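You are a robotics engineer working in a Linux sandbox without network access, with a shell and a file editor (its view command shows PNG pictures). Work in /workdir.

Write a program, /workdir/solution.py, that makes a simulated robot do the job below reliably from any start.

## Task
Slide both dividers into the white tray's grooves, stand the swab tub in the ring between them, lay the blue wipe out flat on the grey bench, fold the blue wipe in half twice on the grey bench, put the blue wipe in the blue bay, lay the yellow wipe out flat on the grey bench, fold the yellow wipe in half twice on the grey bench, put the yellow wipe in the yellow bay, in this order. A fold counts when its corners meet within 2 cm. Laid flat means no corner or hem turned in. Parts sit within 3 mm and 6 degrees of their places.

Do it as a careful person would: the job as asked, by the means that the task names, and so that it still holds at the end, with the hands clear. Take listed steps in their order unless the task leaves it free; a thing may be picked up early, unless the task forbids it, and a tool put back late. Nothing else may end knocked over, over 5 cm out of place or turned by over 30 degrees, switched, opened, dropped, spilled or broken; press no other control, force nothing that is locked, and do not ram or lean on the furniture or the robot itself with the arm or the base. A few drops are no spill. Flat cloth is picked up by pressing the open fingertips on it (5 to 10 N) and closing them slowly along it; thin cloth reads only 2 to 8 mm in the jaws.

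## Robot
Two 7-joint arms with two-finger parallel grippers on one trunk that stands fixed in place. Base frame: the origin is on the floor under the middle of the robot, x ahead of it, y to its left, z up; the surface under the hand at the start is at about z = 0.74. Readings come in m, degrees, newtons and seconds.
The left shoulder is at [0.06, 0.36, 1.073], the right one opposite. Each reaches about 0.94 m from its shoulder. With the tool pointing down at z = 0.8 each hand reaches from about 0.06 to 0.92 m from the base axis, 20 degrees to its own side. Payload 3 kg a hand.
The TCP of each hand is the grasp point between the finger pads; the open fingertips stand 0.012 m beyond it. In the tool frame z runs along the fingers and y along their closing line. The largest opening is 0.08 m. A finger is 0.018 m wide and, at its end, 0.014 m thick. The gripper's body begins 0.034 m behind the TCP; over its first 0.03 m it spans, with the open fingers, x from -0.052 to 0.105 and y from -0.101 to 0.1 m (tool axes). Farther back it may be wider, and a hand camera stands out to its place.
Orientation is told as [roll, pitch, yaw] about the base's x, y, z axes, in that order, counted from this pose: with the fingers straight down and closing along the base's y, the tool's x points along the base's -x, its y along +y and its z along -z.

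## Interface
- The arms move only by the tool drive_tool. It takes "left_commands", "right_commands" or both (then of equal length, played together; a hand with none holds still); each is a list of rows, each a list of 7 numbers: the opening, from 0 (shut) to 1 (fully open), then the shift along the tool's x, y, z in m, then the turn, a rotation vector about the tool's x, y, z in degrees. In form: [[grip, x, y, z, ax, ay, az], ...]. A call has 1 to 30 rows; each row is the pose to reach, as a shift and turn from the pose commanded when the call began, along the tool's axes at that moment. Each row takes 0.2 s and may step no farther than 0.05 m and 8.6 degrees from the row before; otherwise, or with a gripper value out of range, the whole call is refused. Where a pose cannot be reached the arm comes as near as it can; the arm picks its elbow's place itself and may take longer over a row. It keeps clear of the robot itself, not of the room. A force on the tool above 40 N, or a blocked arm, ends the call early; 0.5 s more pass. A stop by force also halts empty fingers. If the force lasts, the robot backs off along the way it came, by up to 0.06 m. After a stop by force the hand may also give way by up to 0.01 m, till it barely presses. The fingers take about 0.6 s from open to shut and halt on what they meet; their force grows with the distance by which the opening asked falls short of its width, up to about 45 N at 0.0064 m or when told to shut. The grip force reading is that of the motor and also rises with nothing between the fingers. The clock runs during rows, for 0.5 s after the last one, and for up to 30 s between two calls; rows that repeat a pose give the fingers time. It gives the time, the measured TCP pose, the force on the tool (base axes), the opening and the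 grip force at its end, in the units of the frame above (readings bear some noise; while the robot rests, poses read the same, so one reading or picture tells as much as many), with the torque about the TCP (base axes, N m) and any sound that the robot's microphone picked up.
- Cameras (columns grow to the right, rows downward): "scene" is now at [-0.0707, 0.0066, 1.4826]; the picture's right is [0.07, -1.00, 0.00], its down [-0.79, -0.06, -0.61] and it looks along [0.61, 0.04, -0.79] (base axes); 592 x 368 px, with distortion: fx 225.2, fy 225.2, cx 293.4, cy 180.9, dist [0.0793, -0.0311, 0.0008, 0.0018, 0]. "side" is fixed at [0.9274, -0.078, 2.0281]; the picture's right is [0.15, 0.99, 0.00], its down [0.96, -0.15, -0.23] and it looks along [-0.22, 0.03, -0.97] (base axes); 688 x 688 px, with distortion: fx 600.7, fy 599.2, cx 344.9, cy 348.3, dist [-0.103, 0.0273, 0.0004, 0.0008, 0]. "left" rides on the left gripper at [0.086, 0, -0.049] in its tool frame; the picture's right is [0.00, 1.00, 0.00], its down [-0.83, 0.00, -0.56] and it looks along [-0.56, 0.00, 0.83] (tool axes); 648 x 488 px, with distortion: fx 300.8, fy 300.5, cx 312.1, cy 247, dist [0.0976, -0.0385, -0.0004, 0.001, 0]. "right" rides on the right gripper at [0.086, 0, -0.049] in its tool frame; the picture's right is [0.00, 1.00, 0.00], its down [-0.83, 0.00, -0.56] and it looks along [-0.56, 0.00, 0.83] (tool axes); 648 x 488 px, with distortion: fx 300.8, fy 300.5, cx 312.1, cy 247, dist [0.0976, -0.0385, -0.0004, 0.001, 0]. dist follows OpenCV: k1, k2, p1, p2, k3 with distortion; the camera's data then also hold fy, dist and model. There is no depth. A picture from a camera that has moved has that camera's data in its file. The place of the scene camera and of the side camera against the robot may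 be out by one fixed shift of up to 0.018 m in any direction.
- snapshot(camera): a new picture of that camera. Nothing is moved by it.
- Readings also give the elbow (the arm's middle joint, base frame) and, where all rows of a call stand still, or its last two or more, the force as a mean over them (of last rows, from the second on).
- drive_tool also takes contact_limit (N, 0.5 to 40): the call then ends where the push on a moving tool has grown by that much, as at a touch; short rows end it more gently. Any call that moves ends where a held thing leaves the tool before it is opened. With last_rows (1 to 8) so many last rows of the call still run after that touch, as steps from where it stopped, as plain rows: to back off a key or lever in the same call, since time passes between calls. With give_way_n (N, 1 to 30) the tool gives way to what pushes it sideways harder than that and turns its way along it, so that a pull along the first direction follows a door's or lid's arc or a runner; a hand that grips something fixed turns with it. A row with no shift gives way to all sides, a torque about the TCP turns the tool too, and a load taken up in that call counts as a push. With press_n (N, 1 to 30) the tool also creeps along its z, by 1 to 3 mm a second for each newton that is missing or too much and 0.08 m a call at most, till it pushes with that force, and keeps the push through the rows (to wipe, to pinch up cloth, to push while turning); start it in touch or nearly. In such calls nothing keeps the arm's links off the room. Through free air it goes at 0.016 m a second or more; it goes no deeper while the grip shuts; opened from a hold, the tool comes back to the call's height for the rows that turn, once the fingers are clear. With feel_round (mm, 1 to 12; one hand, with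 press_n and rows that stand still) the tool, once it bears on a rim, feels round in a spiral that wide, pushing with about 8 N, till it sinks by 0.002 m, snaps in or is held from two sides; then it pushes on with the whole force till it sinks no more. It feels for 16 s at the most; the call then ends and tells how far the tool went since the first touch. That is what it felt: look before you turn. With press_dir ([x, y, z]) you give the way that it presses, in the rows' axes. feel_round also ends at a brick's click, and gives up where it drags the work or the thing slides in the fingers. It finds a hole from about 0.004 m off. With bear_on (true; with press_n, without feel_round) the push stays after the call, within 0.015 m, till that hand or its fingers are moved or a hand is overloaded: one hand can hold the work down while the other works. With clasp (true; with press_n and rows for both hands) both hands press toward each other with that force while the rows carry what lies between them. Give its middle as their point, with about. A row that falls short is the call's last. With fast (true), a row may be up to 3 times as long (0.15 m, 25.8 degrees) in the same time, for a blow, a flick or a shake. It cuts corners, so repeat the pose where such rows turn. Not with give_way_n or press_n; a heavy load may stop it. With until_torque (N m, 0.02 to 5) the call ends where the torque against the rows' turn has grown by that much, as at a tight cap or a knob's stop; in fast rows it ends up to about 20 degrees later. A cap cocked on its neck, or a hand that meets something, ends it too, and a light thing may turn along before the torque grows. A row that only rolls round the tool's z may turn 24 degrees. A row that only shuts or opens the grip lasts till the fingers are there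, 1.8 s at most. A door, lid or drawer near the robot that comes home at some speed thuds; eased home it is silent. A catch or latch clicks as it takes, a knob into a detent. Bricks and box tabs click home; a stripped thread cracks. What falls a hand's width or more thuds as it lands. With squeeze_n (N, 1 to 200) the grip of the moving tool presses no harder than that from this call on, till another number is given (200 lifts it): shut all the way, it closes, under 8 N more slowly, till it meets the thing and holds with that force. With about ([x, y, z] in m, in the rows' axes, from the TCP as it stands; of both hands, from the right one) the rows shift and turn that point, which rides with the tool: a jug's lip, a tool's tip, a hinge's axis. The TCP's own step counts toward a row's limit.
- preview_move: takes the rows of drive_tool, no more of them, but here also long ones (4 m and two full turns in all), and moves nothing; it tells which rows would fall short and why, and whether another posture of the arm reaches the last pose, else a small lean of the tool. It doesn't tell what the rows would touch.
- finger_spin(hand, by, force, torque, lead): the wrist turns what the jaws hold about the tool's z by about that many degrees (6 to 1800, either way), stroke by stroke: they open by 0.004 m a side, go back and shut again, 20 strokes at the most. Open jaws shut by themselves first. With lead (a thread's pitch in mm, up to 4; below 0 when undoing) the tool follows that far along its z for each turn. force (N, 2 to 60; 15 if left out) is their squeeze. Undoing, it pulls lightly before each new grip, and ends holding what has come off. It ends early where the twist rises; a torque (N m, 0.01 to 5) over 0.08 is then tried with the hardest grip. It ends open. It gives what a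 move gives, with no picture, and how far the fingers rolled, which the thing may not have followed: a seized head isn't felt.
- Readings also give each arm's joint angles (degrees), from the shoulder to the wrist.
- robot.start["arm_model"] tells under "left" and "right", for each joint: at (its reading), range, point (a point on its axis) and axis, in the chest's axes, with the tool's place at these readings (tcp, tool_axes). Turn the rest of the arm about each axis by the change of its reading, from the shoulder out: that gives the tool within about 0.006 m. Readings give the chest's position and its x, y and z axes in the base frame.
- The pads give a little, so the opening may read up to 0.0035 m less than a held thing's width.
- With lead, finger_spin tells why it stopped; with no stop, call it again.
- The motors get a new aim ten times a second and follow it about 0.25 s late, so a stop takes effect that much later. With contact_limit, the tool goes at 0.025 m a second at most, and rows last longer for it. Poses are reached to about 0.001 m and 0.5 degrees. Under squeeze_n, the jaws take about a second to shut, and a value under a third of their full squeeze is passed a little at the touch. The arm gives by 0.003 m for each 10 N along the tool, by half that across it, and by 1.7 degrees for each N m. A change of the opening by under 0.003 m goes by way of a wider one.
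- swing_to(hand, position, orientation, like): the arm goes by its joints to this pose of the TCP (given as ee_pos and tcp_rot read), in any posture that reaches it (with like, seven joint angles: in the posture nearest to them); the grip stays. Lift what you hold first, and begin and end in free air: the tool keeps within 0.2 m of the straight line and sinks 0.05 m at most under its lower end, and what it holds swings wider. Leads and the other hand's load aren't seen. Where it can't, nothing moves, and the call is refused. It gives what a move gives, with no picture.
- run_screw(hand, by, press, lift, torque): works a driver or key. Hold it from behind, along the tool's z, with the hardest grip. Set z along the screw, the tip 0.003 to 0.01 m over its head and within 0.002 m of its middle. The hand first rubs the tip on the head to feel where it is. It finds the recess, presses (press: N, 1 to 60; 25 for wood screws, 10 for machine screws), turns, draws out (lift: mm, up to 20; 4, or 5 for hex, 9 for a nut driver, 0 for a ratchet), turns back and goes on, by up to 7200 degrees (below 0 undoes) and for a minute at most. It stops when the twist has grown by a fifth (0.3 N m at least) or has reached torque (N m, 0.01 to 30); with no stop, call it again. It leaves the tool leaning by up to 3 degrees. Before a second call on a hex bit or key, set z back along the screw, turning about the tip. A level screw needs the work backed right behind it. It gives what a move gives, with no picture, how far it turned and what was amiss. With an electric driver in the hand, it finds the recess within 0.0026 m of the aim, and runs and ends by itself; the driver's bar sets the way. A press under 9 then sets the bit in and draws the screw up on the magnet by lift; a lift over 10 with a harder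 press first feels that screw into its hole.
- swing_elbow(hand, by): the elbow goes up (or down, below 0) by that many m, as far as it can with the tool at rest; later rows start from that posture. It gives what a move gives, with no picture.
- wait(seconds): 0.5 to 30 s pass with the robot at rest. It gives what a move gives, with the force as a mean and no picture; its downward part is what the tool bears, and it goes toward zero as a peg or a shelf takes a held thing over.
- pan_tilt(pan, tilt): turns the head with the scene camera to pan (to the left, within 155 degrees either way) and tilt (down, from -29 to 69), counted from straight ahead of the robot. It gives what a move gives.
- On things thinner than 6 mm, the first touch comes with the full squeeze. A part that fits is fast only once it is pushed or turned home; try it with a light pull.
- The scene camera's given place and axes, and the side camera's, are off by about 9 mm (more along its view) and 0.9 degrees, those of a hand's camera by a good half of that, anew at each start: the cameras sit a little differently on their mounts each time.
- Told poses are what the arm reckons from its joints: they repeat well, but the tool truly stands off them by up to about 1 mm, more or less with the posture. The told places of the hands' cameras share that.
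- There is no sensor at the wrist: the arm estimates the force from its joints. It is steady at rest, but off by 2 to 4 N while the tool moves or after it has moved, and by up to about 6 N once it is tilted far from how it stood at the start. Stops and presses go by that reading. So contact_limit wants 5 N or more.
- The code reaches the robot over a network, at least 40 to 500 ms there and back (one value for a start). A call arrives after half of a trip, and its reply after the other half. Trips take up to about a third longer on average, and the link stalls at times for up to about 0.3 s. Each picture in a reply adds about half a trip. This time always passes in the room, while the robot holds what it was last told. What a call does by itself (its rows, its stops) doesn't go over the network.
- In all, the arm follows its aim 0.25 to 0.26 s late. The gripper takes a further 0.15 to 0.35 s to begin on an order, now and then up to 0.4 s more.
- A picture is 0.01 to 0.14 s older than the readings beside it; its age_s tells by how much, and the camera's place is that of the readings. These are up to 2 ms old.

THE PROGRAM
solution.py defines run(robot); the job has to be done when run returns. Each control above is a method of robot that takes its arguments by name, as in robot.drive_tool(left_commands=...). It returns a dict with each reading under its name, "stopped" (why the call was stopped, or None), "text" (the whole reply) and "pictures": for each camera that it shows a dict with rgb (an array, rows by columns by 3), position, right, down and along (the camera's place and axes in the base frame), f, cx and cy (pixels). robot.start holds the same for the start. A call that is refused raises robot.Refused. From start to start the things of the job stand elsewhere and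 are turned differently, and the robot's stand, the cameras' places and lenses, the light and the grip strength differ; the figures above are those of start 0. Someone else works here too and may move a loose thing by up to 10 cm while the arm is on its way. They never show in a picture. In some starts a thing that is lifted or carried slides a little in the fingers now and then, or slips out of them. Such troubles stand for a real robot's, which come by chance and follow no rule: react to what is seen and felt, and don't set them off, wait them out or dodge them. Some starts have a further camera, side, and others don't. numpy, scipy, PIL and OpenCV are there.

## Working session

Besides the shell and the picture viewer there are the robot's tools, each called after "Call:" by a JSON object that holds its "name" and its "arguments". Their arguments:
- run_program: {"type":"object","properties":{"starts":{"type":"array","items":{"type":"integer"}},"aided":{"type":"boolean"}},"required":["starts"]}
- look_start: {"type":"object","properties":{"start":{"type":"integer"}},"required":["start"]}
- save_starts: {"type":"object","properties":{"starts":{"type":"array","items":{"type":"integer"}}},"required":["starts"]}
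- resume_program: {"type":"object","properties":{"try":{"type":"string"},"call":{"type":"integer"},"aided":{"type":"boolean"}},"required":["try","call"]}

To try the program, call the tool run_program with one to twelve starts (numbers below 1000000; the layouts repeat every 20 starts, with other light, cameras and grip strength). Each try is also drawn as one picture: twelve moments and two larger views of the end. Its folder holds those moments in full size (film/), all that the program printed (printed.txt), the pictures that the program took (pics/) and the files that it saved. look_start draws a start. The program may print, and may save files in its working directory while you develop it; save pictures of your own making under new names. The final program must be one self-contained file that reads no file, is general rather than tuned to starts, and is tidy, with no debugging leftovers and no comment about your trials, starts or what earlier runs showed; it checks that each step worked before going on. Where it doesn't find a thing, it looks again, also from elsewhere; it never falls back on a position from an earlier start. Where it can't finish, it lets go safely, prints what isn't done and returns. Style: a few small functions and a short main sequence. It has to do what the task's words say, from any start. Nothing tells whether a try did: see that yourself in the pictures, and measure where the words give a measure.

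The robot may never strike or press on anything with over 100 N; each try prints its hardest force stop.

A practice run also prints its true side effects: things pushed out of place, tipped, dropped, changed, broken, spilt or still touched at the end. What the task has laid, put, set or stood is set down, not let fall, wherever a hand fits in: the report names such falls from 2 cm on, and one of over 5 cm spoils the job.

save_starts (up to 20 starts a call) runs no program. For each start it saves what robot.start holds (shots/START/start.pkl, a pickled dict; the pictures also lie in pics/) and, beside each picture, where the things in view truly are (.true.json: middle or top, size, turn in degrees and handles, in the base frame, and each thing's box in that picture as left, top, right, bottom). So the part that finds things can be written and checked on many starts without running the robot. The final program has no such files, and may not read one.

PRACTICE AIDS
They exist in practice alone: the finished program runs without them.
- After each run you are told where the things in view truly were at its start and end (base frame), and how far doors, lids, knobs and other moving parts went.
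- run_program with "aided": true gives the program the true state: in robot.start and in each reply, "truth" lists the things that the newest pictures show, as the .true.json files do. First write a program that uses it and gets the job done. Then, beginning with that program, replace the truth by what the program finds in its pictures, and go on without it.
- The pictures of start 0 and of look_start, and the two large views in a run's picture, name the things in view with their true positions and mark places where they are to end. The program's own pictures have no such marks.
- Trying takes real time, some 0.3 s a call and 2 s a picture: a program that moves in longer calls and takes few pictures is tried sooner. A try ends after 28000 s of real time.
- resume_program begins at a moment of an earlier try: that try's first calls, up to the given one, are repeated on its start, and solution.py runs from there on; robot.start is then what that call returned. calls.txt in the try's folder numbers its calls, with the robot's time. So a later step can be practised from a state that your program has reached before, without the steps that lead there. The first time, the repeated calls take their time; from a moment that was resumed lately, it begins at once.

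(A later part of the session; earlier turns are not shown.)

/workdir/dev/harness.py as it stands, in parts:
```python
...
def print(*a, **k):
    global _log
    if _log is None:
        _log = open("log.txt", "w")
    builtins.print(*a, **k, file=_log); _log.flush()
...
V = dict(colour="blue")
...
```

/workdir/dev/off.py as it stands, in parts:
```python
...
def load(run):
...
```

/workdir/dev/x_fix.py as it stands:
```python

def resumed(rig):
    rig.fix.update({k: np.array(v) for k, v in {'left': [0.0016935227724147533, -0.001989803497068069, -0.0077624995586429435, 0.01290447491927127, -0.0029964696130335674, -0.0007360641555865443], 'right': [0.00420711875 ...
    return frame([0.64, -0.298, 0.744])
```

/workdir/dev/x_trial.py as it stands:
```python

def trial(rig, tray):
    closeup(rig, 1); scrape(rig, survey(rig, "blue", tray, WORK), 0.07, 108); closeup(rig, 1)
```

```bash
cd /workdir && cat > dev/f1.py <<'E'
import glob,re,sys,pickle,numpy as np
for d in sorted(glob.glob(f'runs/{sys.argv[1]}_start*')):
    L=open(d+'/log.txt').read().split('\n'); V=pickle.load(open(d+'/views.pkl','rb')); col=None
    for i,l in enumerate(L):
        if l.startswith('EV CYCLE'): col=l.split()[2]
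        if l.startswith('EV F1'):
            j=max(k for k in range(i) if 'widths' in L[k])
            g=lambda s:[(float(z),float(r),float(f)) for z,r,f in re.findall(r',([-\d.]+)\]\[([-\d.]+),[^\]]*\] F\[[-\d.]+,[-\d.]+,([-\d.]+)\]',s)]
            k=int([x for x in L[j:i] if 'snap side' in x][0].split('#')[1])
            C=np.array([t for t in V[k]['truth'] if t['name']==col+' wipe'][0]['own_corners'])
            C=C[np.argsort(-C[:,1])]
            h=[np.round(1000*(p[p[:,0].argmax()]-p[p[:,0].argmin()])).astype(int).tolist() for p in (C[:2],C[2:])]
            print(d[-2:],col[0],g(L[j-3]),L[j].split('widths')[1],'hang',str(h).replace(' ',''),l[6:])
E
python3 dev/f1.py 032 | sed 's/, /,/g'
```

```text
40 b [(0.7541,0.0,4.5),(0.7537,-0.1,5.3)]  [2.2,2.3] [2.2,2.3] hang [[5,-2,0],[0,0,0]] pre [[-3,-4],[2,0]] fold [[3,-2],[6,-2]] WORST 6
40 y [(0.754,0.0,11.1),(0.7537,0.0,8.2)]  [2.3,2.2] [2.3,2.1] hang [[10,-7,2],[6,-3,0]] pre [[-3,-8],[-1,-2]] fold [[1,-7],[5,-2]] WORST 7
41 b [(0.7539,0.1,9.6),(0.7535,-0.1,10.1)]  [2.9,2.2] [2.6,2.0] hang [[9,-15,-13],[30,-8,-1]] pre [[1,-8],[4,-6]] fold [[23,-16],[8,-15]] WORST 28
41 y [(0.7538,0.1,17.4),(0.754,0.0,4.1)]  [2.2,2.4] [2.2,2.2] hang [[3,1,-1],[5,4,1]] pre [[-1,2],[-3,1]] fold [[5,0],[2,4]] WORST 5
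44 b [(0.7537,0.0,10.0),(0.7539,0.0,3.3)]  [2.5,2.5] [2.5,2.5] hang [[6,3,-3],[13,2,1]] pre [[2,4],[0,1]] fold [[4,3],[4,2]] WORST 5
44 y [(0.7539,0.1,4.2),(0.7539,-0.1,4.4)]  [2.5,2.5] [2.5,2.5] hang [[1,8,11],[14,-9,-1]] pre [[8,-10],[8,11]] fold [[18,-6],[5,-11]] WORST 19
45 b [(0.7538,0.1,11.5),(0.7538,0.0,3.0)]  [3.1,7.1] [2.7,2.4] hang [[14,-22,-26],[33,-17,0]] pre [[1,-11],[0,-23]] fold [[30,-22],[5,-23]] WORST 37
45 y [(0.7538,0.1,14.0),(0.7536,-0.1,7.1)]  [2.7,2.4] [2.7,2.4] hang [[3,0,1],[5,-3,-3]] pre [[3,0],[6,-4]] fold [[4,0],[7,-2]] WORST 7
46 b [(0.7535,-0.1,10.0),(0.7538,0.0,5.7)]  [2.7,2.5] [2.7,2.5] hang [[13,-2,0],[15,-3,-1]] pre [[0,-2],[2,-2]] fold [[6,-3],[7,-1]] WORST 10
46 y [(0.7538,0.1,7.3),(0.7539,0.0,8.0)]  [2.2,2.2] [2.2,2.2] hang [[1,1,2],[8,-3,-2]] pre [[-6,2],[2,-6]] fold [[5,-4],[5,-4]] WORST 8
49 b [(0.7537,0.1,9.2),(0.7537,0.0,9.9)]  [2.2,2.4] [2.2,2.4] hang [[23,4,-3],[21,3,-9]] pre [[4,-2],[0,-6]] fold [[7,0],[1,0]] WORST 9
49 y [(0.7536,0.1,9.0),(0.7537,-0.1,9.3)]  [2.4,2.4] [2.4,2.4] hang [[5,-1,-1],[9,4,1]] pre [[0,0],[-7,-2]] fold [[4,-1],[2,3]] WORST 5
50 b [(0.7536,0.1,8.9),(0.7537,0.1,8.6)]  [2.6,2.2] [2.6,2.2] hang [[9,-3,3],[18,-4,-1]] pre [[-2,-10],[-1,-9]] fold [[2,-4],[7,-2]] WORST 7
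50 y [(0.7537,0.1,7.3),(0.7537,0.0,5.4)]  [2.2,2.2] [2.2,2.2] hang [[33,-4,17],[9,-3,-4]] pre [[-2,-4],[0,-6]] fold [[3,-2],[10,-2]] WORST 10
51 b [(0.7536,0.1,7.3),(0.7537,0.0,3.8)]  [2.0,2.4] [2.0,2.4] hang [[20,5,-1],[27,-5,0]] pre [[1,3],[-1,-7]] fold [[7,-5],[4,-4]] WORST 9
51 y [(0.7537,0.0,7.9),(0.7538,-0.2,5.8)]  [2.4,2.4] [2.4,2.4] hang [[14,-6,2],[16,-8,-3]] pre [[0,-7],[4,-10]] fold [[3,-6],[9,-5]] WORST 13
52 b [(0.754,0.1,3.0),(0.7535,0.0,5.8)]  [2.6,2.6] [2.6,2.6] hang [[16,-8,1],[14,-9,0]] pre [[-1,-11],[-2,-6]] fold [[2,-8],[4,-7]] WORST 11
52 y [(0.7537,0.1,5.2),(0.7533,0.0,7.2)]  [2.6,2.6] [2.6,2.6] hang [[7,-2,0],[7,-6,-3]] pre [[0,-4],[0,-8]] fold [[4,-3],[7,-5]] WORST 9
55 b [(0.7537,0.0,1.2),(0.7537,-0.2,4.0)]  [2.4,2.4] [2.4,2.4] hang [[29,-8,-18],[24,3,-24]] pre [[8,-21],[21,39]] fold [[14,-3],[30,-1]] WORST 30
55 y [(0.7534,0.1,6.0),(0.7535,0.1,6.6)]  [2.4,2.1] [2.4,2.1] hang [[9,-5,1],[8,-7,-3]] pre [[-1,-3],[5,-6]] fold [[3,-4],[8,-5]] WORST 9
57 b [(0.7539,0.2,13.2),(0.7538,0.0,6.0)]  [2.4,2.0] [2.4,2.0] hang [[11,-5,-27],[13,-6,2]] pre [[4,1],[0,1]] fold [[32,-7],[3,-9]] WORST 33
57 y [(0.7539,0.2,7.4),(0.7537,0.0,10.3)]  [2.0,2.4] [2.0,2.4] hang [[12,-7,3],[19,2,1]] pre [[0,-7],[4,3]] fold [[1,-6],[5,3]] WORST 12
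59 b [(0.7538,0.0,6.4),(0.754,-0.2,5.7)]  [2.6,2.6] [2.6,2.6] hang [[8,-6,2],[6,-4,-1]] pre [[3,-11],[6,-2]] fold [[1,-6],[3,-4]] WORST 9
59 y [(0.7539,0.0,5.9),(0.7538,0.0,6.8)]  [2.9,2.6] [2.6,2.6] hang [[1,-1,1],[6,-5,-3]] pre [[3,-1],[6,-4]] fold [[5,-2],[6,-5]] WORST 8
```

```bash
cd /workdir && ls && ls dev src src_v1 && cat mk.sh tr.sh && wc -l src/*.py && cat src/a_core.py
```

```text
__pycache__
dev
flat.sh
mk.sh
pics
runs
seen.sh
sh.sh
shots
solution.py
src
src_v1
start0
tr.sh
v
dev:
base.py
cal0.pkl
cal0.py
cal1.pkl
cal13.pkl
cal2.pkl
corn.py
crum.py
e1.py
e2.py
f1.py
f2.py
feat.py
harness.py
off.py
res.py
sheet.py
show.py
t1.py
t2.py
t3.py
t4.py
vis0.py
x_air.py
x_cl1.py
x_cl2.py
x_cl3.py
x_cl4.py
x_cl5.py
x_cl6.py
x_cl7.py
x_cl8.py
x_common.py
x_cyc.py
x_drag.py
x_f2.py
x_fix.py
x_mid.py
x_one.py
x_parts.py
x_scr.py
x_sd.py
x_slide.py
x_tr.py
x_trial.py

src:
a_core.py
b_parts.py
c_see.py
d_cloth.py

src_v1:
a_core.py
b_parts.py
c_see.py
d_cloth.py
#!/bin/bash
cd /workdir; cat src/[a-y]_*.py dev/harness.py $(for f in "$@"; do echo dev/$f; done) > solution.py; python3 -m py_compile solution.py; date
#!/bin/bash
cd /workdir; printf "\ndef trial(rig, tray):\n    $1\n" > dev/x_trial.py; ./mk.sh x_fix.py ${2:-x_tr.py} x_trial.py
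  304 src/a_core.py
  223 src/b_parts.py
   93 src/c_see.py
  376 src/d_cloth.py
  996 total
"""Stocks a cleaning-kit tray: two dividers, a swab tub and two folded wipes."""
from collections import namedtuple
from itertools import combinations, permutations, product

import cv2
import numpy as np
from scipy.ndimage import gaussian_filter1d, minimum_filter1d
from scipy.optimize import least_squares
from scipy.spatial import ConvexHull
from scipy.spatial.transform import Rotation

HANDS = ("left", "right")
SIDE = {"left": 1, "right": -1}
SHOULDER = {hand: np.array([0.06, 0.36 * SIDE[hand], 1.073]) for hand in HANDS}
UP = np.array([0.0, 0.0, 1.0])
BENCH = 0.74            # height of the bench top
FINGERTIP = 0.012       # fingertips beyond the TCP
OPEN = 0.08             # largest opening of a hand


class Failed(Exception):
    """A step that could not be done."""


# ---------------------------------------------------------------- geometry

def unit(v):
    return np.asarray(v, float) / (np.linalg.norm(v, axis=-1, keepdims=True) + 1e-12)


def gap(a, b):
    return np.linalg.norm(np.asarray(a)[..., :2] - np.asarray(b)[..., :2], axis=-1)


def heading(v):
    return np.degrees(np.arctan2(v[1], v[0]))


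def way(angle):
    return np.array([np.cos(np.radians(angle)), np.sin(np.radians(angle)), 0.0])


def wrap(angle, period=360):
    return (angle + period / 2) % period - period / 2


def at_height(p, z):
    return np.array([p[0], p[1], z], float)


def frame(position, yaw=0.0, pitch=0.0, roll=0.0):
    pose = np.eye(4)
    pose[:3, :3] = Rotation.from_euler("xyz", [roll, pitch, yaw], degrees=True).as_matrix()
    pose[:3, 3] = position
    return pose


FINGERS_DOWN = np.diag([-1.0, 1.0, -1.0, 1.0])


def tool(position, yaw=0.0, pitch=0.0, roll=0.0):
    """A pose of the TCP; with no angles its fingers point down and close along y."""
    return frame(position, yaw, pitch, roll) @ FINGERS_DOWN


def shifted(pose, by):
    return frame(by) @ pose


def nudged(pose, by):
    """The pose shifted and turned (rotation vector) in its own axes."""
    change = frame(by[:3])
    change[:3, :3] = Rotation.from_rotvec(by[3:]).as_matrix()
    return pose @ change


def placed(pose, points):
    return np.asarray(points, float) @ pose[:3, :3].T + pose[:3, 3]


def box(xs, ys, zs):
    return np.array(list(product(xs, ys, zs)), float)


def disc(radius, z=0.0, count=32):
    turn = np.linspace(0, 2 * np.pi, count, endpoint=False)
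    return np.c_[radius * np.cos(turn), radius * np.sin(turn), np.full(count, z)]


# ---------------------------------------------------------------- pictures

CONTRAST = {"blue": (-1, 0, 1), "yellow": (0.5, 0.5, -1), "red": (1, -1, 0), "green": (-0.5, 1, -0.5)}


class View:
    """A picture with its camera; fix is the error of the camera's told pose."""

    def __init__(self, picture, fix):
        self.lens = np.array([[picture["f"], 0, picture["cx"]],
                              [0, picture.get("fy", picture["f"]), picture["cy"]], [0, 0, 1.0]])
        self.dist = np.asarray(picture.get("dist", np.zeros(5)), float)
        self.told = frame(picture["position"])
        axes = np.array([picture["right"], picture["down"], picture["along"]], float).T
        self.told[:3, :3] = Rotation.from_matrix(axes).as_matrix()
        self.pose = nudged(self.told, fix)
        rgb = np.asarray(picture["rgb"], np.float32) + 8
        ratios = (rgb / rgb[..., 1:2])[::4, ::4].reshape(-1, 3)
        greys = ratios[np.ptp(ratios, axis=1) < 0.25]
        self.rgb = rgb / np.median(greys if len(greys) else ratios, axis=0)

    def rays(self, pixels):
        flat = cv2.undistortPointsIter(np.asarray(pixels, float).reshape(-1, 1, 2), self.lens,
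                                       self.dist, None, None, (3, 30, 1e-6))[:, 0]
        return np.c_[flat, np.ones(len(flat))]

    def on_plane(self, pixels, z):
        eye, ways = self.pose[:3, 3], self.rays(pixels) @ self.pose[:3, :3].T
        return eye + ways * ((z - eye[2]) / np.minimum(ways[:, 2:], -0.05))

    def pixels(self, points):
        seen = placed(np.linalg.inv(self.pose), points)
        x, y = np.moveaxis(seen[..., :2] / np.maximum(seen[..., 2:], 1e-3), -1, 0)
        k1, k2, p1, p2, k3 = self.dist
        r = np.minimum(x * x + y * y, 2.5)
        bend = 1 + r * (k1 + r * (k2 + r * k3))
        bent = np.stack([x * bend + 2 * p1 * x * y + p2 * (r + 2 * x * x),
                         y * bend + 2 * p2 * x * y + p1 * (r + 2 * y * y)], -1)
        return bent * np.diag(self.lens)[:2] + self.lens[:2, 2]

    def mask(self, colour):
        light = np.log(cv2.GaussianBlur(self.rgb, (0, 0), 0.8))
        red, blue = light[..., 0] - light[..., 1], light[..., 2] - light[..., 1]
        return {"blue": (blue - red > 0.18) & (blue > 0.02) & (red < -0.04),
                "yellow": (blue < -0.2) & (red > -0.04) & (red < -blue),
                "red": red - np.abs(blue) > 0.22,
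                "green": (red < -0.22) & (blue < -0.1)}[colour]

    def cover(self, colour):
        """How much of each pixel the colour fills, from 0 to 1."""
        tint = cv2.GaussianBlur(self.rgb @ np.float32(CONTRAST[colour]) / self.rgb.sum(2), (0, 0), 0.8)
        mask = self.mask(colour)
        full = np.median(tint[mask]) if mask.any() else 1.0
        return np.float32(np.clip(tint / full, 0, 1) * cv2.dilate(np.uint8(mask), np.ones((3, 3))))

    def blobs(self, colour, least=12):
        """The connected patches of a colour as masks, the largest first."""
        _, labels, stats, _ = cv2.connectedComponentsWithStats(self.mask(colour).astype(np.uint8))
        order = 1 + np.argsort(-stats[1:, cv2.CC_STAT_AREA])
        return [labels == k for k in order[:12] if stats[k, cv2.CC_STAT_AREA] >= least]

    def middle(self, blob, z):
        return self.on_plane(np.argwhere(blob).mean(0)[::-1], z)[0]

    def area(self, blob, z):
        return cv2.contourArea(np.float32(self.on_plane(outline(blob), z)[:, :2]))

    def edge(self, blob, colour):
        """Rays through the outline of a patch, to a fraction of a pixel."""
        rim = outline(blob)
        along = unit(np.roll(rim, -3, 0) - np.roll(rim, 3, 0))
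        outward = np.c_[-along[:, 1], along[:, 0]]
        probes = (rim[:, None] + np.linspace(-3, 3, 25)[:, None] * outward[:, None]).astype(np.float32)
        profile = cv2.remap(self.rgb @ np.float32(CONTRAST[colour]), probes, None, cv2.INTER_LINEAR)
        profile -= profile[:, -3:].mean(1, keepdims=True)
        step = np.maximum(profile[:, :3].mean(1), 1e-3)
        offset = np.clip(profile / step[:, None], 0, 1).sum(1) / 4 - 3.125
        keep = (rim > 4).all(1) & (rim < np.array(blob.shape[::-1]) - 5).all(1) & (step > np.median(step) / 2)
        return self.rays(rim + offset[:, None] * outward)[keep][::2]


def outline(mask):
    contours = cv2.findContours(mask.astype(np.uint8), cv2.RETR_EXTERNAL, cv2.CHAIN_APPROX_NONE)[0]
    return max(contours, key=cv2.contourArea)[:, 0].astype(float)


def misfit(camera, rays, solids):
    """By how many pixels each ray passes outside the silhouette of convex solids."""
    gaps = []
    for solid in solids:
        seen = placed(np.linalg.inv(camera), solid)
        sides = ConvexHull(seen[:, :2] / np.maximum(seen[:, 2:], 0.01), qhull_options="QJ").equations
        gaps.append((rays @ sides.T).max(1))
    return 300 * np.min(gaps, axis=0)


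def solve(residuals, spread):
    """Robust fit of parameters expected within spread of zero; gives them and the share that fits."""
    spread = np.asarray(spread, float)
    x = np.ones(len(spread))
    for scale in (8.0, 2.0, 0.7):
        x = least_squares(lambda x: np.r_[residuals((x - 1) * spread), x - 1], x, loss="cauchy",
                          f_scale=scale, diff_step=1e-4, max_nfev=15, ftol=1e-4).x
    return (x - 1) * spread, np.mean(np.abs(residuals((x - 1) * spread)) < 1.5)


# ---------------------------------------------------------------- the robot

class Rig:
    """The robot, moved by poses in the base frame."""

    def __init__(self, robot):
        self.robot = robot
        self.state = robot.start
        self.fix = {camera: np.zeros(6) for camera in HANDS + ("scene",)}
        self.opening = {hand: min(self.width(hand), OPEN) for hand in HANDS}

    def pose(self, hand):
        roll, pitch, yaw = self.state[hand + "_tcp_rot"]
        return tool(self.state[hand + "_ee_pos"], yaw, pitch, roll)

    def place(self, hand):
        return self.pose(hand)[:3, 3]

    def width(self, hand):
        return self.state[hand + "_gripper_width"]

    def force(self, hand):
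        return np.array(self.state[hand + "_force"])

    def look(self, camera):
        return View(self.robot.snapshot(camera=camera)["pictures"][camera], self.fix[camera])

    def follow(self, *stations, step=0.04, **options):
        """Leads the hands through stations, each a pose for every hand; gives why it stopped early, if it did."""
        marks = {hand: np.array([coordinates(hand, pose) for pose in [self.pose(hand), *(s[hand] for s in stations)]])
                 for hand in stations[0]}
        legs = np.abs(np.diff(list(marks.values()), axis=1))
        counts = np.maximum(np.linalg.norm(legs[..., :3], axis=2) / step, legs[..., 3:].sum(2) / 8.4)
        ends = np.r_[0, np.cumsum(np.maximum(1, np.ceil(counts.max(0))))]
        rows = {hand: [tool(c[:3], *c[3:]) for c in
                       np.transpose([np.interp(np.arange(ends[-1] + 1), ends, m) for m in marks[hand].T])]
                for hand in marks}
        for first in range(0, int(ends[-1]), 30):
            commands = {hand + "_commands": [row(self.opening[hand], poses[first], pose)
                                             for pose in poses[first + 1:first + 31]]
                        for hand, poses in rows.items()}
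            self.state = self.robot.drive_tool(**commands, **options)
            if self.state["stopped"]:
                break
        return self.state["stopped"]

    def move(self, hand, *poses, **options):
        return self.follow(*({hand: pose} for pose in poses), **options)

    def grip(self, hands, opening, rows=1, **options):
        """Brings the fingers of the hands to an opening, over so many rows."""
        commands = {}
        for hand in hands:
            widths = np.linspace(self.opening[hand], opening, rows + 1)[1:]
            commands[hand + "_commands"] = [row(width, np.eye(4), np.eye(4)) for width in widths]
            self.opening[hand] = opening
        self.state = self.robot.drive_tool(**commands, **options)

    def travel(self, hand, pose, clear=0.15):
        """Goes to a pose by way of a height that is clear of the things on the bench."""
        ends = [self.pose(hand), pose]
        over = [shifted(end, UP * max(0.0, BENCH + clear - end[2, 3])) for end in ends]
        stopped = self.move(hand, *over, pose)
        return not stopped and np.linalg.norm(self.place(hand) - pose[:3, 3]) < 0.006


def coordinates(hand, pose):
    """Position, yaw, pitch and roll of a tool pose, the yaw within the wrist's range."""
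    roll, pitch, yaw = Rotation.from_matrix((pose @ FINGERS_DOWN)[:3, :3]).as_euler("xyz", degrees=True)
    middle = -55 * SIDE[hand]
    return np.r_[pose[:3, 3], middle + wrap(yaw - middle), pitch, roll]


def row(opening, start, pose):
    change = np.linalg.inv(start) @ pose
    turn = Rotation.from_matrix(change[:3, :3]).as_rotvec(degrees=True)
    return np.r_[np.clip(opening / OPEN, 0, 1), change[:3, 3], turn].tolist()


def viewpoint(target, distance, yaw, pitch):
    """The tool pose whose camera looks at the target from that far."""
    pose = tool(target, yaw, pitch)
    return pose @ frame(-np.array([0.086, 0, -0.049]) - distance * np.array([-0.563, 0, 0.826]))


def stretch(hand, pose):
    """Distance from the shoulder to the wrist; the arm is straight at 0.72."""
    axis = pose[:3, 2]
    arm = pose[:3, 3] - 0.207 * axis - SHOULDER[hand]
    return np.linalg.norm(arm - 0.088 * unit(arm - (arm @ axis) * axis))


def reaching(hand, position, yaw, rise=0.1):
    """The most upright tool pose at a position from which the hand can still rise."""
    for lean in range(0, 55, 5):
        pose = tool(position, yaw, -lean)
        if max(stretch(hand, pose), stretch(hand, shifted(pose, rise * UP))) < 0.69 + lean / 2000:
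            break
    return pose


def overlook(hand, target, distance):
    """The steepest pose in reach that shows the target in the part of the picture that the fingers leave free."""
    for pitch in np.arange(np.interp(gap(target, SHOULDER[hand]), (0.36, 0.48), (40, 20)), -35, -5):
        pose = tool(target, heading(target - SHOULDER[hand]), pitch)
        pose = pose @ frame(-np.array([0.086, 0, -0.049]) - distance * np.array([-0.375, 0, 0.927]))
        if stretch(hand, pose) < 0.68:
            break
    return pose
```

```bash
cd /workdir && cat src/c_see.py src/d_cloth.py
```

```text
# ---------------------------------------------------------------- seeing a wipe

WIPE = 0.245        # side of a wipe
CELL = 0.001        # grain of the map of the bench


class Shape:
    """The silhouette of a wipe on the bench, around a place, as far as the views show it."""

    def __init__(self, views, colour, around, hidden=None, z=BENCH + 0.003, reach=0.26):
        self.origin = at_height(np.asarray(around) - reach, z)
        cells = self.points(np.moveaxis(np.indices([int(2 * reach / CELL)] * 2)[::-1], 0, -1))
        cover, self.seen = np.ones(cells.shape[:2], np.float32), np.zeros(cells.shape[:2], bool)
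        for view in views:
            pixels = np.float32(view.pixels(cells))
            free = ((pixels > 2) & (pixels < np.array(view.rgb.shape[1::-1]) * [1, 0.65] - 3)).all(2)
            coloured = cv2.remap(view.cover(colour), pixels, None, cv2.INTER_LINEAR)
            cover[free] = np.minimum(cover, coloured)[free]
            self.seen |= free
        if hidden:
            self.seen &= ~hidden(cells)
        _, labels, stats, _ = cv2.connectedComponentsWithStats(np.uint8(cover * self.seen > 0.5))
        sizes = np.r_[0, stats[1:, cv2.CC_STAT_AREA]]
        if sizes.max() < 300:
            raise Failed(f"the {colour} wipe is not where it was")
        rim = outline(labels == sizes.argmax())
        self.mask = cv2.fillPoly(np.zeros(labels.shape, np.uint8), [np.int32(rim)], 1)
        self.share = self.mask.sum() * (CELL / WIPE) ** 2
        self.middle = self.points(np.argwhere(self.mask).mean(0)[::-1])
        rim = gaussian_filter1d(rim[::-1], 1.2, axis=0, mode="wrap")
        run = np.r_[0, np.cumsum(gap(rim, np.roll(rim, -1, 0)))]
        rim = np.transpose([np.interp(np.arange(run[-1]), run, np.r_[c, c[0]]) for c in rim.T])
        inner = cv2.erode(np.uint8(self.seen), np.ones((7, 7)), borderValue=0)
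        self.real = inner[tuple(np.int32(rim.round()).T[::-1])] > 0
        self.rim = self.points(rim)

    def points(self, cells):
        return self.origin + CELL * np.insert(np.asarray(cells, float), 2, 0, axis=-1)

    def inside(self, near, depth=0.04):
        """The place nearest to a point that lies so deep within the silhouette, or as deep as any."""
        deep = CELL * cv2.distanceTransform(self.mask, cv2.DIST_L2, 5)
        places = self.points(np.argwhere(deep >= min(depth, deep.max()))[:, ::-1])
        return places[gap(places, near).argmin()]

    def quad(self):
        """The corners, anticlockwise, of the four straight sides that fit the outline best."""
        rim = self.rim[self.real, :2]
        turn = cv2.minAreaRect(np.float32(rim))[2]
        outward = np.array([way(turn + 90 * k)[:2] for k in range(4)])
        reach = rim @ outward.T
        nearest = (reach - np.percentile(reach, 95, axis=0)).argmax(1)
        lines = []
        for k in range(4):
            side = rim[nearest == k] if (nearest == k).sum() > 5 else rim
            u, v, x, y = cv2.fitLine(np.float32(side / CELL), cv2.DIST_HUBER, 0, 0.01, 0.001)[:, 0]
            lines.append([v, -u, (u * y - v * x) * CELL])
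        meets = np.cross(lines, np.roll(lines, -1, 0))
        return np.c_[meets[:, :2] / (meets[:, 2:] + 1e-9), np.full(4, BENCH)]

    def lack(self):
        """The heading of the side on which the outline falls shortest of the whole square that fits it best."""
        rim, fits = self.rim[::3], []
        for turn in range(360):
            axes = np.array([way(turn), way(turn + 90)])
            across = rim @ axes.T
            middle = across.min(0) + WIPE / 2
            depth = WIPE / 2 - np.abs(across - middle).max(1)
            fits.append((np.abs(np.minimum(depth - 0.002, 0.01)).sum(), turn, middle @ axes))
        _, turn, middle = min(fits)
        side = box((1,), np.linspace(-1, 1, 13), (0,)) * WIPE / 2
        return max(turn + np.arange(0, 360, 90), key=lambda out: gap(placed(frame(middle, out), side)[:, None], rim).min(1).sum())

    def corners(self):
        """The points of the outline, anticlockwise; one with a flaw under 1 looks like a flat corner of the hem."""
        def angles(near, far):
            ahead, behind = (heading((np.roll(self.rim, by * far, 0) - np.roll(self.rim, by * near, 0)).T) for by in (-1, 1))
            return ahead, (behind - ahead) % 360

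        (_, tip), (_, point), (ahead, between) = angles(0, 5), angles(0, 10), angles(5, 25)
        found = []
        for k in np.flatnonzero((point < 135) & (point == minimum_filter1d(point, 25, mode="wrap"))):
            if self.real.take(range(k - 8, k + 9), mode="wrap").all():
                sides = [self.rim.take(k + by * np.arange(4, 29), axis=0, mode="wrap") for by in (1, -1)]
                bow = sum(np.ptp(side @ np.cross(UP, unit(side[-1] - side[0]))) for side in sides)
                flaw = abs(between[k] - 90) / 50 + max(tip[k] - 119, 0) / 20 + bow / 0.012
                found.append(Corner(self.rim[k], way(ahead[k] + between[k] / 2), flaw, k * CELL, len(self.rim) * CELL))
        return found


Corner = namedtuple("Corner", "tip inward flaw along round")


# ---------------------------------------------------------------- handling a wipe

TOUCH = BENCH + FINGERTIP + 0.002       # height of the TCP with the fingertips on a wipe
WORK = np.array([0.40, 0.01, BENCH])    # where both arms work freely side by side
EDGE = 0.225                            # of the bench, toward the robot
GIVE = 0.0003                           # of an arm along its tool, for each newton
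ASIDE = {"left": tool((0.52, 0.33, 0.85), -30), "right": tool((0.46, -0.36, 0.82), 10)}


def raised(poses, height):
    """The poses with the fingertips that high over a wipe."""
    return {hand: shifted(pose, (TOUCH + height - pose[2, 3]) * UP) for hand, pose in poses.items()}


def abreast(middle, half, facing, height=0.0, lean=0.0, toe=(90, 90)):
    """Both hands back to back, each half from the middle and turned in by its toe."""
    pair = frame(at_height(middle, TOUCH + height), facing)
    return {hand: pair @ tool([0, SIDE[hand] * half, 0], -SIDE[hand] * turn, -lean) for hand, turn in zip(HANDS, toe)}


def carry(rig, *stations, step=0.025):
    """Follows the stations, and goes on where a jolt or a slip stops the move."""
    for _ in range(4):
        start = {hand: rig.pose(hand) for hand in stations[0]}
        if not rig.follow(*stations, step=step):
            return
        hand = next(iter(start))
        places = np.array([station[hand][:3, 3] for station in (start, *stations)])
        off = np.linalg.norm(places - rig.place(hand), axis=1)
        stations = stations[np.argmin(off[:-1] + off[1:] - np.linalg.norm(np.diff(places, axis=0), axis=1)):]
    raise Failed("an arm is blocked")


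def approach(rig, poses, opening, height=0.055):
    """Brings the hands over the poses, keeping low where they come near the trunk."""
    rig.opening.update(dict.fromkeys(poses, opening))
    over = raised(poses, height)
    halfway = {}
    for hand, pose in over.items():
        start, end = coordinates(hand, rig.pose(hand)), coordinates(hand, pose)
        middle = (start + end) / 2
        halfway[hand] = tool(middle[:3] - abs(start[2] - end[2]) / 4 * UP, *middle[3:])
    rig.follow(halfway, over)
    return all(gap(rig.place(hand), pose[:3, 3]) < 0.006 for hand, pose in over.items())


def press(rig, poses, force):
    """Sets the fingertips on the wipe with about that force, told by how far the arms give."""
    rig.follow(raised(poses, 0.018))
    aim = raised(poses, -0.0015)
    if rig.follow(aim, step=0.005):
        aim = {hand: rig.pose(hand) for hand in poses}
    bear_down(rig, {hand: force - (rig.place(hand)[2] - aim[hand][2, 3]) / GIVE for hand in poses})


def bear_down(rig, forces):
    rig.follow({hand: shifted(rig.pose(hand), -GIVE * force * UP) for hand, force in forces.items()})


def lift_off(rig, hands, height=0.05):
    carry(rig, raised({hand: rig.pose(hand) for hand in hands}, height))


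def survey(rig, colour, tray, place):
    """Looks down on the wipe with the left hand's camera, the right hand aside."""
    if gap(rig.place("right"), ASIDE["right"][:3, 3]) > 0.02:
        approach(rig, {"right": ASIDE["right"]}, rig.opening["right"], 0.066)
    elsewhere = [(0.62, 0.25), (0.45, 0.05), (0.72, 0.05), (0.5, 0.4)]
    for attempt in range(7):
        pose = overlook("left", at_height(place, BENCH), 0.41 if place[0] < 0.55 else 0.32)
        approach(rig, {"left": pose}, OPEN, pose[2, 3] - TOUCH)
        try:
            shape = Shape([rig.look("left")], colour, at_height(place, BENCH), lambda points: in_tray(tray, points) | (points[..., 0] < 0.225))
        except Failed:
            if not elsewhere:
                raise
            place = elsewhere.pop(0)
            continue
        if shape.real.all() or gap(shape.middle, place) < 0.02:
            break
        place = shape.middle
    mark("survey", shape)  # DEV
    return shape


def drag(rig, grab, yaw, opening, *path):
    """Presses the left fingertips on the wipe and slides it along a path of places, each with a turn."""
    poses = {"left": tool(grab, yaw)}
    approach(rig, poses, opening, 0.07)
    press(rig, poses, 5)
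    z = rig.place("left")[2]
    rig.move("left", *(tool(at_height(goal, z), yaw + turn) for goal, turn in path), step=0.02)
    lift_off(rig, poses, 0.07)


def slide(rig, grab, goal, turn):
    """Shifts and turns the wipe as a whole."""
    yaw = (heading(grab - SHOULDER["left"]) + heading(goal - SHOULDER["left"]) - turn) / 2
    drag(rig, grab, yaw, OPEN, (goal, turn))
    mark("slide", round(turn), round(gap(grab, goal), 2))  # DEV


def pull(rig, corner, outward, *path):
    """Slides a corner along a path, so that it ends pointing outward."""
    grab, turn = corner.tip + 0.026 * corner.inward, wrap(outward - heading(-corner.inward))
    ahead = heading(grab + path[-1] - 2 * SHOULDER["left"]) - turn / 2
    drag(rig, grab, ahead + wrap(heading(corner.inward) - ahead, 180), 0.015,
         *((goal, turn * (k + 1) / len(path)) for k, goal in enumerate(path)))
    mark("pull", round(corner.flaw, 1), round(outward), round(turn), round(gap(grab, path[-1]), 2))  # DEV


def on_work_place(point):
    """The nearest place for the left hand that keeps clear of the bench's edge, the trunk and the other things."""
    x, y = np.clip(point[:2], (0.265, -0.13), (0.53, 0.22))
    return np.array([x, min(y, 0.09 + 1.1 * (x - 0.265)), BENCH])


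def pinch(rig, poses, force=8.0):
    """Pinches up the wipe under each hand; gives how thick each hold reads."""
    press(rig, poses, force)
    rig.grip(poses, 0.0, 4)
    for _ in range(3):
        if rig.state["stopped"]:
            bear_down(rig, dict.fromkeys(poses, force))
            rig.grip(poses, 0.0)
    return np.array([rig.width(hand) for hand in poses])


def let_go(rig, hands, opening):
    """Opens the fingers along the wipe, which smooths out the pinch."""
    rig.grip(hands, opening, 2)
    if rig.state["stopped"]:
        rig.grip(hands, opening)


def hem_to_take(corners, least):
    """The neighbouring corners, left and right, that are best to lift the wipe by."""
    hems = [(left, right) for left, right in zip(corners, corners[1:] + corners[:1])
            if least < gap(left.tip, right.tip) < 0.26 and (right.along - left.along) % left.round < 0.28]

    def cost(hem):
        left, right = hem
        return left.flaw + right.flaw + abs(wrap(heading(left.tip - right.tip) - 80)) / 150 - 10 * gap(left.tip, right.tip)

    return min(hems, key=cost, default=None)


def spread(rig, left, right):
    """Lifts the wipe by two neighbouring corners and trails it out flat toward the robot."""
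    facing = heading(left.tip - right.tip) - 90
    poses, toe = {}, []
    for hand, corner in zip(HANDS, (left, right)):
        across = facing - 90 * SIDE[hand]
        slack = np.interp(gap(left.tip, right.tip), (0.15, 0.24), (0, 45))
        yaw = across + np.clip(wrap(heading(corner.inward) - across), -slack, slack)
        poses[hand] = tool(corner.tip + 0.022 * corner.inward, yaw)
        toe.append(np.clip(45 + SIDE[hand] * wrap(heading(corner.inward) - yaw), 45, 75))
    if not approach(rig, poses, 0.04):
        mark("unreached")  # DEV
        return
    widths = pinch(rig, poses)
    half = 0
    if 0.001 < widths.min() and widths.max() < 0.0045:
        carry(rig, abreast(WORK + 0.17 * way(5), 0.085, 5, 0.256, toe=(70, 70)))
        rig.follow(abreast(WORK + 0.17 * way(5), 0.104, 5, 0.256, toe=toe), contact_limit=6)
        half = gap(rig.place("left"), rig.place("right")) / 2
        toe = [abs(rig.state[hand + "_tcp_rot"][2] - 5) for hand in HANDS]
        path = ((0.09, 0.17), (0.03, 0.115), (-0.02, 0.06), (-0.055, 0.02), (-0.08, 0.003), (-0.095, 0.003), (-0.095, -0.0015))
        carry(rig, *(abreast(WORK + along * way(5), half, 5, height, toe=toe) for along, height in path))
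        let_go(rig, HANDS, 0.04)
        rig.follow(abreast(WORK - 0.11 * way(5), half + 0.02, 5, 0.001, toe=toe), step=0.005)
    else:
        let_go(rig, HANDS, 0.05)
    lift_off(rig, HANDS, 0.04)
    mark("spread", widths, round(half, 3), round(left.flaw, 1), round(right.flaw, 1), round(facing), np.round(toe).tolist())  # DEV


def sides_of(quad):
    return gap(quad, np.roll(quad, -1, 0))


def lies_flat(shape):
    quad = shape.quad()
    strays = [abs(cv2.pointPolygonTest(np.float32(quad[:, :2]), tuple(point[:2]), True)) for point in shape.rim[::3]]
    blunt = gap(quad[:, None], shape.rim).min(1)
    if shape.share > 0.85: mark("    flat?", round(shape.share, 3), mm(sides_of(quad)), mm(gap(quad[:2], quad[2:])), mm(max(strays)), mm(blunt))  # DEV
    return shape.share > 0.93 and sides_of(quad).min() > WIPE - 0.016 and max(strays) < 0.008 and blunt.max() < 0.008


def trail(rig, shape, outward):
    """Slides one side of the wipe over the bench's edge and back, which hangs and scrapes its folds out."""
    grab = shape.inside(shape.middle - V["far"] * way(outward))
    turn = wrap(180 - outward)
    path = [(placed(frame(WORK, part), grab - shape.middle), part) for part in np.linspace(0, turn, 4)[1:]]
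    y = path[-1][0][1]
    drag(rig, grab, -55 - turn / 2, 0.05, *path, ((EDGE + 0.04, y), turn), ((WORK[0] + V["far"], y), turn))
    mark("trail", round(outward))  # DEV


def comb_flat(rig, colour, tray, place):
    for _ in range(7):
        shape = survey(rig, colour, tray, place)
        if lies_flat(shape):
            return shape
        place = WORK
        if gap(shape.middle, WORK) > 0.15:
            if V["corner"]:
                found = shape.corners()
                fetch(rig, shape, min([corner for corner in found if corner.flaw < 1] or found, key=lambda corner: corner.flaw + 10 * corner.tip[1] + 4 * corner.tip[0]))
            else:
                grab = shape.inside(shape.middle + 0.3 * way(-120), 0.018)
                yaw = heading(grab + WORK - 2 * SHOULDER["left"])
                drag(rig, grab, yaw, 0.015, ((0.46, max(grab[1], 0.03)), 0), (WORK - [0.06, 0.08, 0], 0))
                mark("pull")
        else:
            trail(rig, shape, shape.lack())
    return lay_flat(rig, colour, tray, place)


def fetch(rig, shape, corner):
    """Slides the wipe to the work place by a corner, first toward the robot and so clear of the other wipe."""
    turned = placed(frame((0, 0, 0), -135 - heading(-corner.inward)), shape.rim - corner.tip)
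    pull(rig, corner, -135, np.array([0.46, max(corner.tip[1], 0.03), BENCH]), WORK + [-0.09 - turned[:, 0].min(), -0.08, 0])


def lay_flat(rig, colour, tray, place):
    """Brings the wipe to the work place and spreads it; gives its shape there."""
    pulled, turns, trails = [], 0, 0
    for _ in range(V["steps"]):
        shape = survey(rig, colour, tray, place)
        if lies_flat(shape):
            return shape
        place, found = WORK, shape.corners()
        corners = [corner for corner in found if corner.flaw < 1] or found
        slack = [corner for corner in corners if all(gap(corner.tip, done) > 0.06 for done in pulled)]
        hem = hem_to_take(corners, 0.205 if slack else 0.15)
        if gap(shape.middle, WORK) > 0.15:
            fetch(rig, shape, min(corners, key=lambda corner: corner.flaw + 10 * corner.tip[1] + 4 * corner.tip[0]))
        elif shape.share > 0.78 and trails < 2:
            trail(rig, shape, shape.lack())
            trails += 1
        elif hem and turns < 3:
            middle, facing = (hem[0].tip + hem[1].tip) / 2, wrap(heading(hem[0].tip - hem[1].tip) - 90)
            if -50 < facing < 25 and all(gap(corner.tip, on_work_place(corner.tip)) < 0.045 for corner in hem):
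                spread(rig, *hem)
                turns = trails = 0
            else:
                slide(rig, shape.inside(shape.middle), placed(frame(WORK - [0.09, 0, 0], -facing), shape.inside(shape.middle) - middle), -facing - 10)
                turns += 1
            pulled = []
        else:
            corner = min(slack or found, key=lambda corner: corner.flaw + 10 * gap(corner.tip, shape.middle))
            outward = heading(corner.tip - shape.middle)
            pulled.append(on_work_place(corner.tip + 0.035 * way(outward)))
            pull(rig, corner, outward, pulled[-1])
            turns = 0
    raise Failed(f"the {colour} wipe could not be laid flat")


def square_up(rig, colour, tray, shape):
    """Turns the wipe so that its shorter diagonal runs from near right to far left, and stretches that."""
    quad = shape.quad()
    turn = wrap(49 - heading(min(quad[:2] - quad[2:], key=np.linalg.norm)), 180)
    if abs(turn) > 10 or gap(shape.middle, WORK) > 0.035:
        slide(rig, shape.middle, WORK, turn)
        shape = survey(rig, colour, tray, WORK)
    return shape


def midlines(quad):
    """The two lines that join the middles of opposite sides: across from right to left, and along from near to far."""
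    middles = (quad + np.roll(quad, -1, 0)) / 2
    across, along = sorted((middles[::2], middles[1::2]), key=lambda line: abs(unit(line[0] - line[1])[0]))
    return across[across[:, 1].argsort()], along[along[:, 0].argsort()]


def take_up(rig, poses, opening, least, toward=(0, 0, 0), force=8):
    """Pinches the wipe and lifts it a little; lets go again unless each hold reads at least so thick."""
    approach(rig, poses, opening)
    widths = pinch(rig, poses, force)
    lifted = raised({hand: shifted(pose, toward) for hand, pose in poses.items()}, 0.04)
    if widths.min() > least:
        carry(rig, lifted, step=0.012)
        mark("    widths", widths, np.array([rig.width(hand) for hand in poses]))  # DEV
        if min(rig.width(hand) for hand in poses) > least:
            return True
        carry(rig, raised(poses, 0), step=0.012)
    mark("missed", widths)  # DEV
    let_go(rig, poses, opening)
    lift_off(rig, poses)
    return False


def lay_down(rig, poses, length):
    """Trails the wipe, which hangs that long, onto the bench toward the robot and lets go at the poses."""
    def station(behind, height):
        return raised({hand: shifted(pose, [behind, 0, 0]) for hand, pose in poses.items()}, height)

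    carry(rig, raised({hand: rig.pose(hand) for hand in poses}, 0.1), station(0.18, length + 0.04))
    mark("held", np.array([rig.width(hand) for hand in poses]))  # DEV
    path = ((0.18, length + 0.02), (0.11, length - 0.012), (0.06, 0.05), (0, 0.006))
    carry(rig, *(station(*point) for point in path), step=0.018)
    let_go(rig, poses, 0.035)
    lift_off(rig, poses)


def fold_once(rig, colour, tray, shape):
    for _ in range(6):
        (right, left), _ = midlines(shape.quad())
        middle, facing, half = (left + right) / 2, heading(left - right) - 90, gap(left, right) / 2 - 0.022
        if not -8 < facing < 15 or gap(middle, WORK) > 0.04:
            slide(rig, middle, WORK, 4 - facing)
        elif mark("pre", 1, middle, facing) or take_up(rig, abreast(middle, half, facing), 0.04, 0.0015):
            lay_down(rig, abreast(WORK - [0.055, 0, 0], half, 0), 0.1)
            mark("folded")  # DEV
            return survey(rig, colour, tray, WORK)
        shape = survey(rig, colour, tray, WORK)
    raise Failed(f"the {colour} wipe could not be pinched up")


def fold_again(rig, colour, tray, shape):
    for _ in range(4):
        (right, left), _ = midlines(shape.quad())
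        middle, facing = (left + right) / 2, heading(left - right) - 90
        grab = middle + V["lead2"] * way(facing + 90) + V["off2"] * way(facing)
        mark("pre", 2, grab, facing + 90)  # DEV
        if take_up(rig, {"left": tool(grab, facing)}, V["op"], 0.0027, force=10):
            lay_down(rig, {"left": tool(WORK - [0.055, V["off2"], 0], -90)}, WIPE / 2 - V["op"] / 2)
            mark("folded")  # DEV
            return survey(rig, colour, tray, WORK)
        shape = survey(rig, colour, tray, WORK)
    raise Failed(f"the {colour} wipe could not be pinched up")


def take_by_spine(rig, colour, tray, shape, hand, depth, off):
    for attempt in range(4):
        (right, left), (near, far) = midlines(shape.quad())
        facing = heading(far - near)
        mark("SPINE", hand, depth, off, "size", mm([gap(near, far), gap(left, right)]), mm(sides_of(shape.quad())))  # DEV
        if hand == "right":
            approach(rig, {"left": ASIDE["left"]}, OPEN, 0.1)
        poses = {hand: tool(near + (depth - 0.03) * way(facing) + off * way(facing - 90), facing - 90 * SIDE[hand])}
        if take_up(rig, poses, 0.06, 0.0027, 0.015 * way(facing)):
            carry(rig, raised({hand: shifted(poses[hand], 0.08 * way(facing))}, 0.1), step=0.018)
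            return
        shape, depth = survey(rig, colour, tray, WORK), depth + 0.008
    raise Failed(f"the {colour} wipe could not be pinched up")


def lay_again(rig, colour, tray, shape, depth, off):
    take_by_spine(rig, colour, tray, shape, "left", depth, off)
    lay_down(rig, {"left": tool(WORK - [0.055, off, 0], -90)}, 0.11)
    mark("bay", 0, "relaid")  # DEV
    return survey(rig, colour, tray, WORK)


def put_in_bay(rig, colour, tray, shape, depth, off):
    """Takes the folded wipe by its spine and trails it over the tray's wall into its bay."""
    take_by_spine(rig, colour, tray, shape, "right", depth, off)
    bay = tray @ frame([0, BAY[colour], TOUCH - FLOOR], 90 + 90 * np.sign(BAY[colour]))

    def station(behind, height, aside=-off):
        return {"right": bay @ tool([behind, aside, height], 90)}

    if BAY[colour] < 0:
        carry(rig, station(0, 0.23, 0.22))
        rig.state = rig.robot.swing_elbow(hand="right", by=0.1)
        carry(rig, station(0.12, 0.21))
    carry(rig, station(0.15, 0.14))
    mark("bay", rig.state["right_tcp_rot"][2] - 90, "held", rig.width("right"))  # DEV
    carry(rig, station(0.07, 0.105), station(-0.02, 0.06), station(-0.06, 0.038), station(-0.045, 0.01), step=0.012)
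    let_go(rig, ["right"], 0.025)
    lift_off(rig, ["right"], 0.12)
    mark("bay", rig.state["right_tcp_rot"][2] - 90, "FINAL")  # DEV
```

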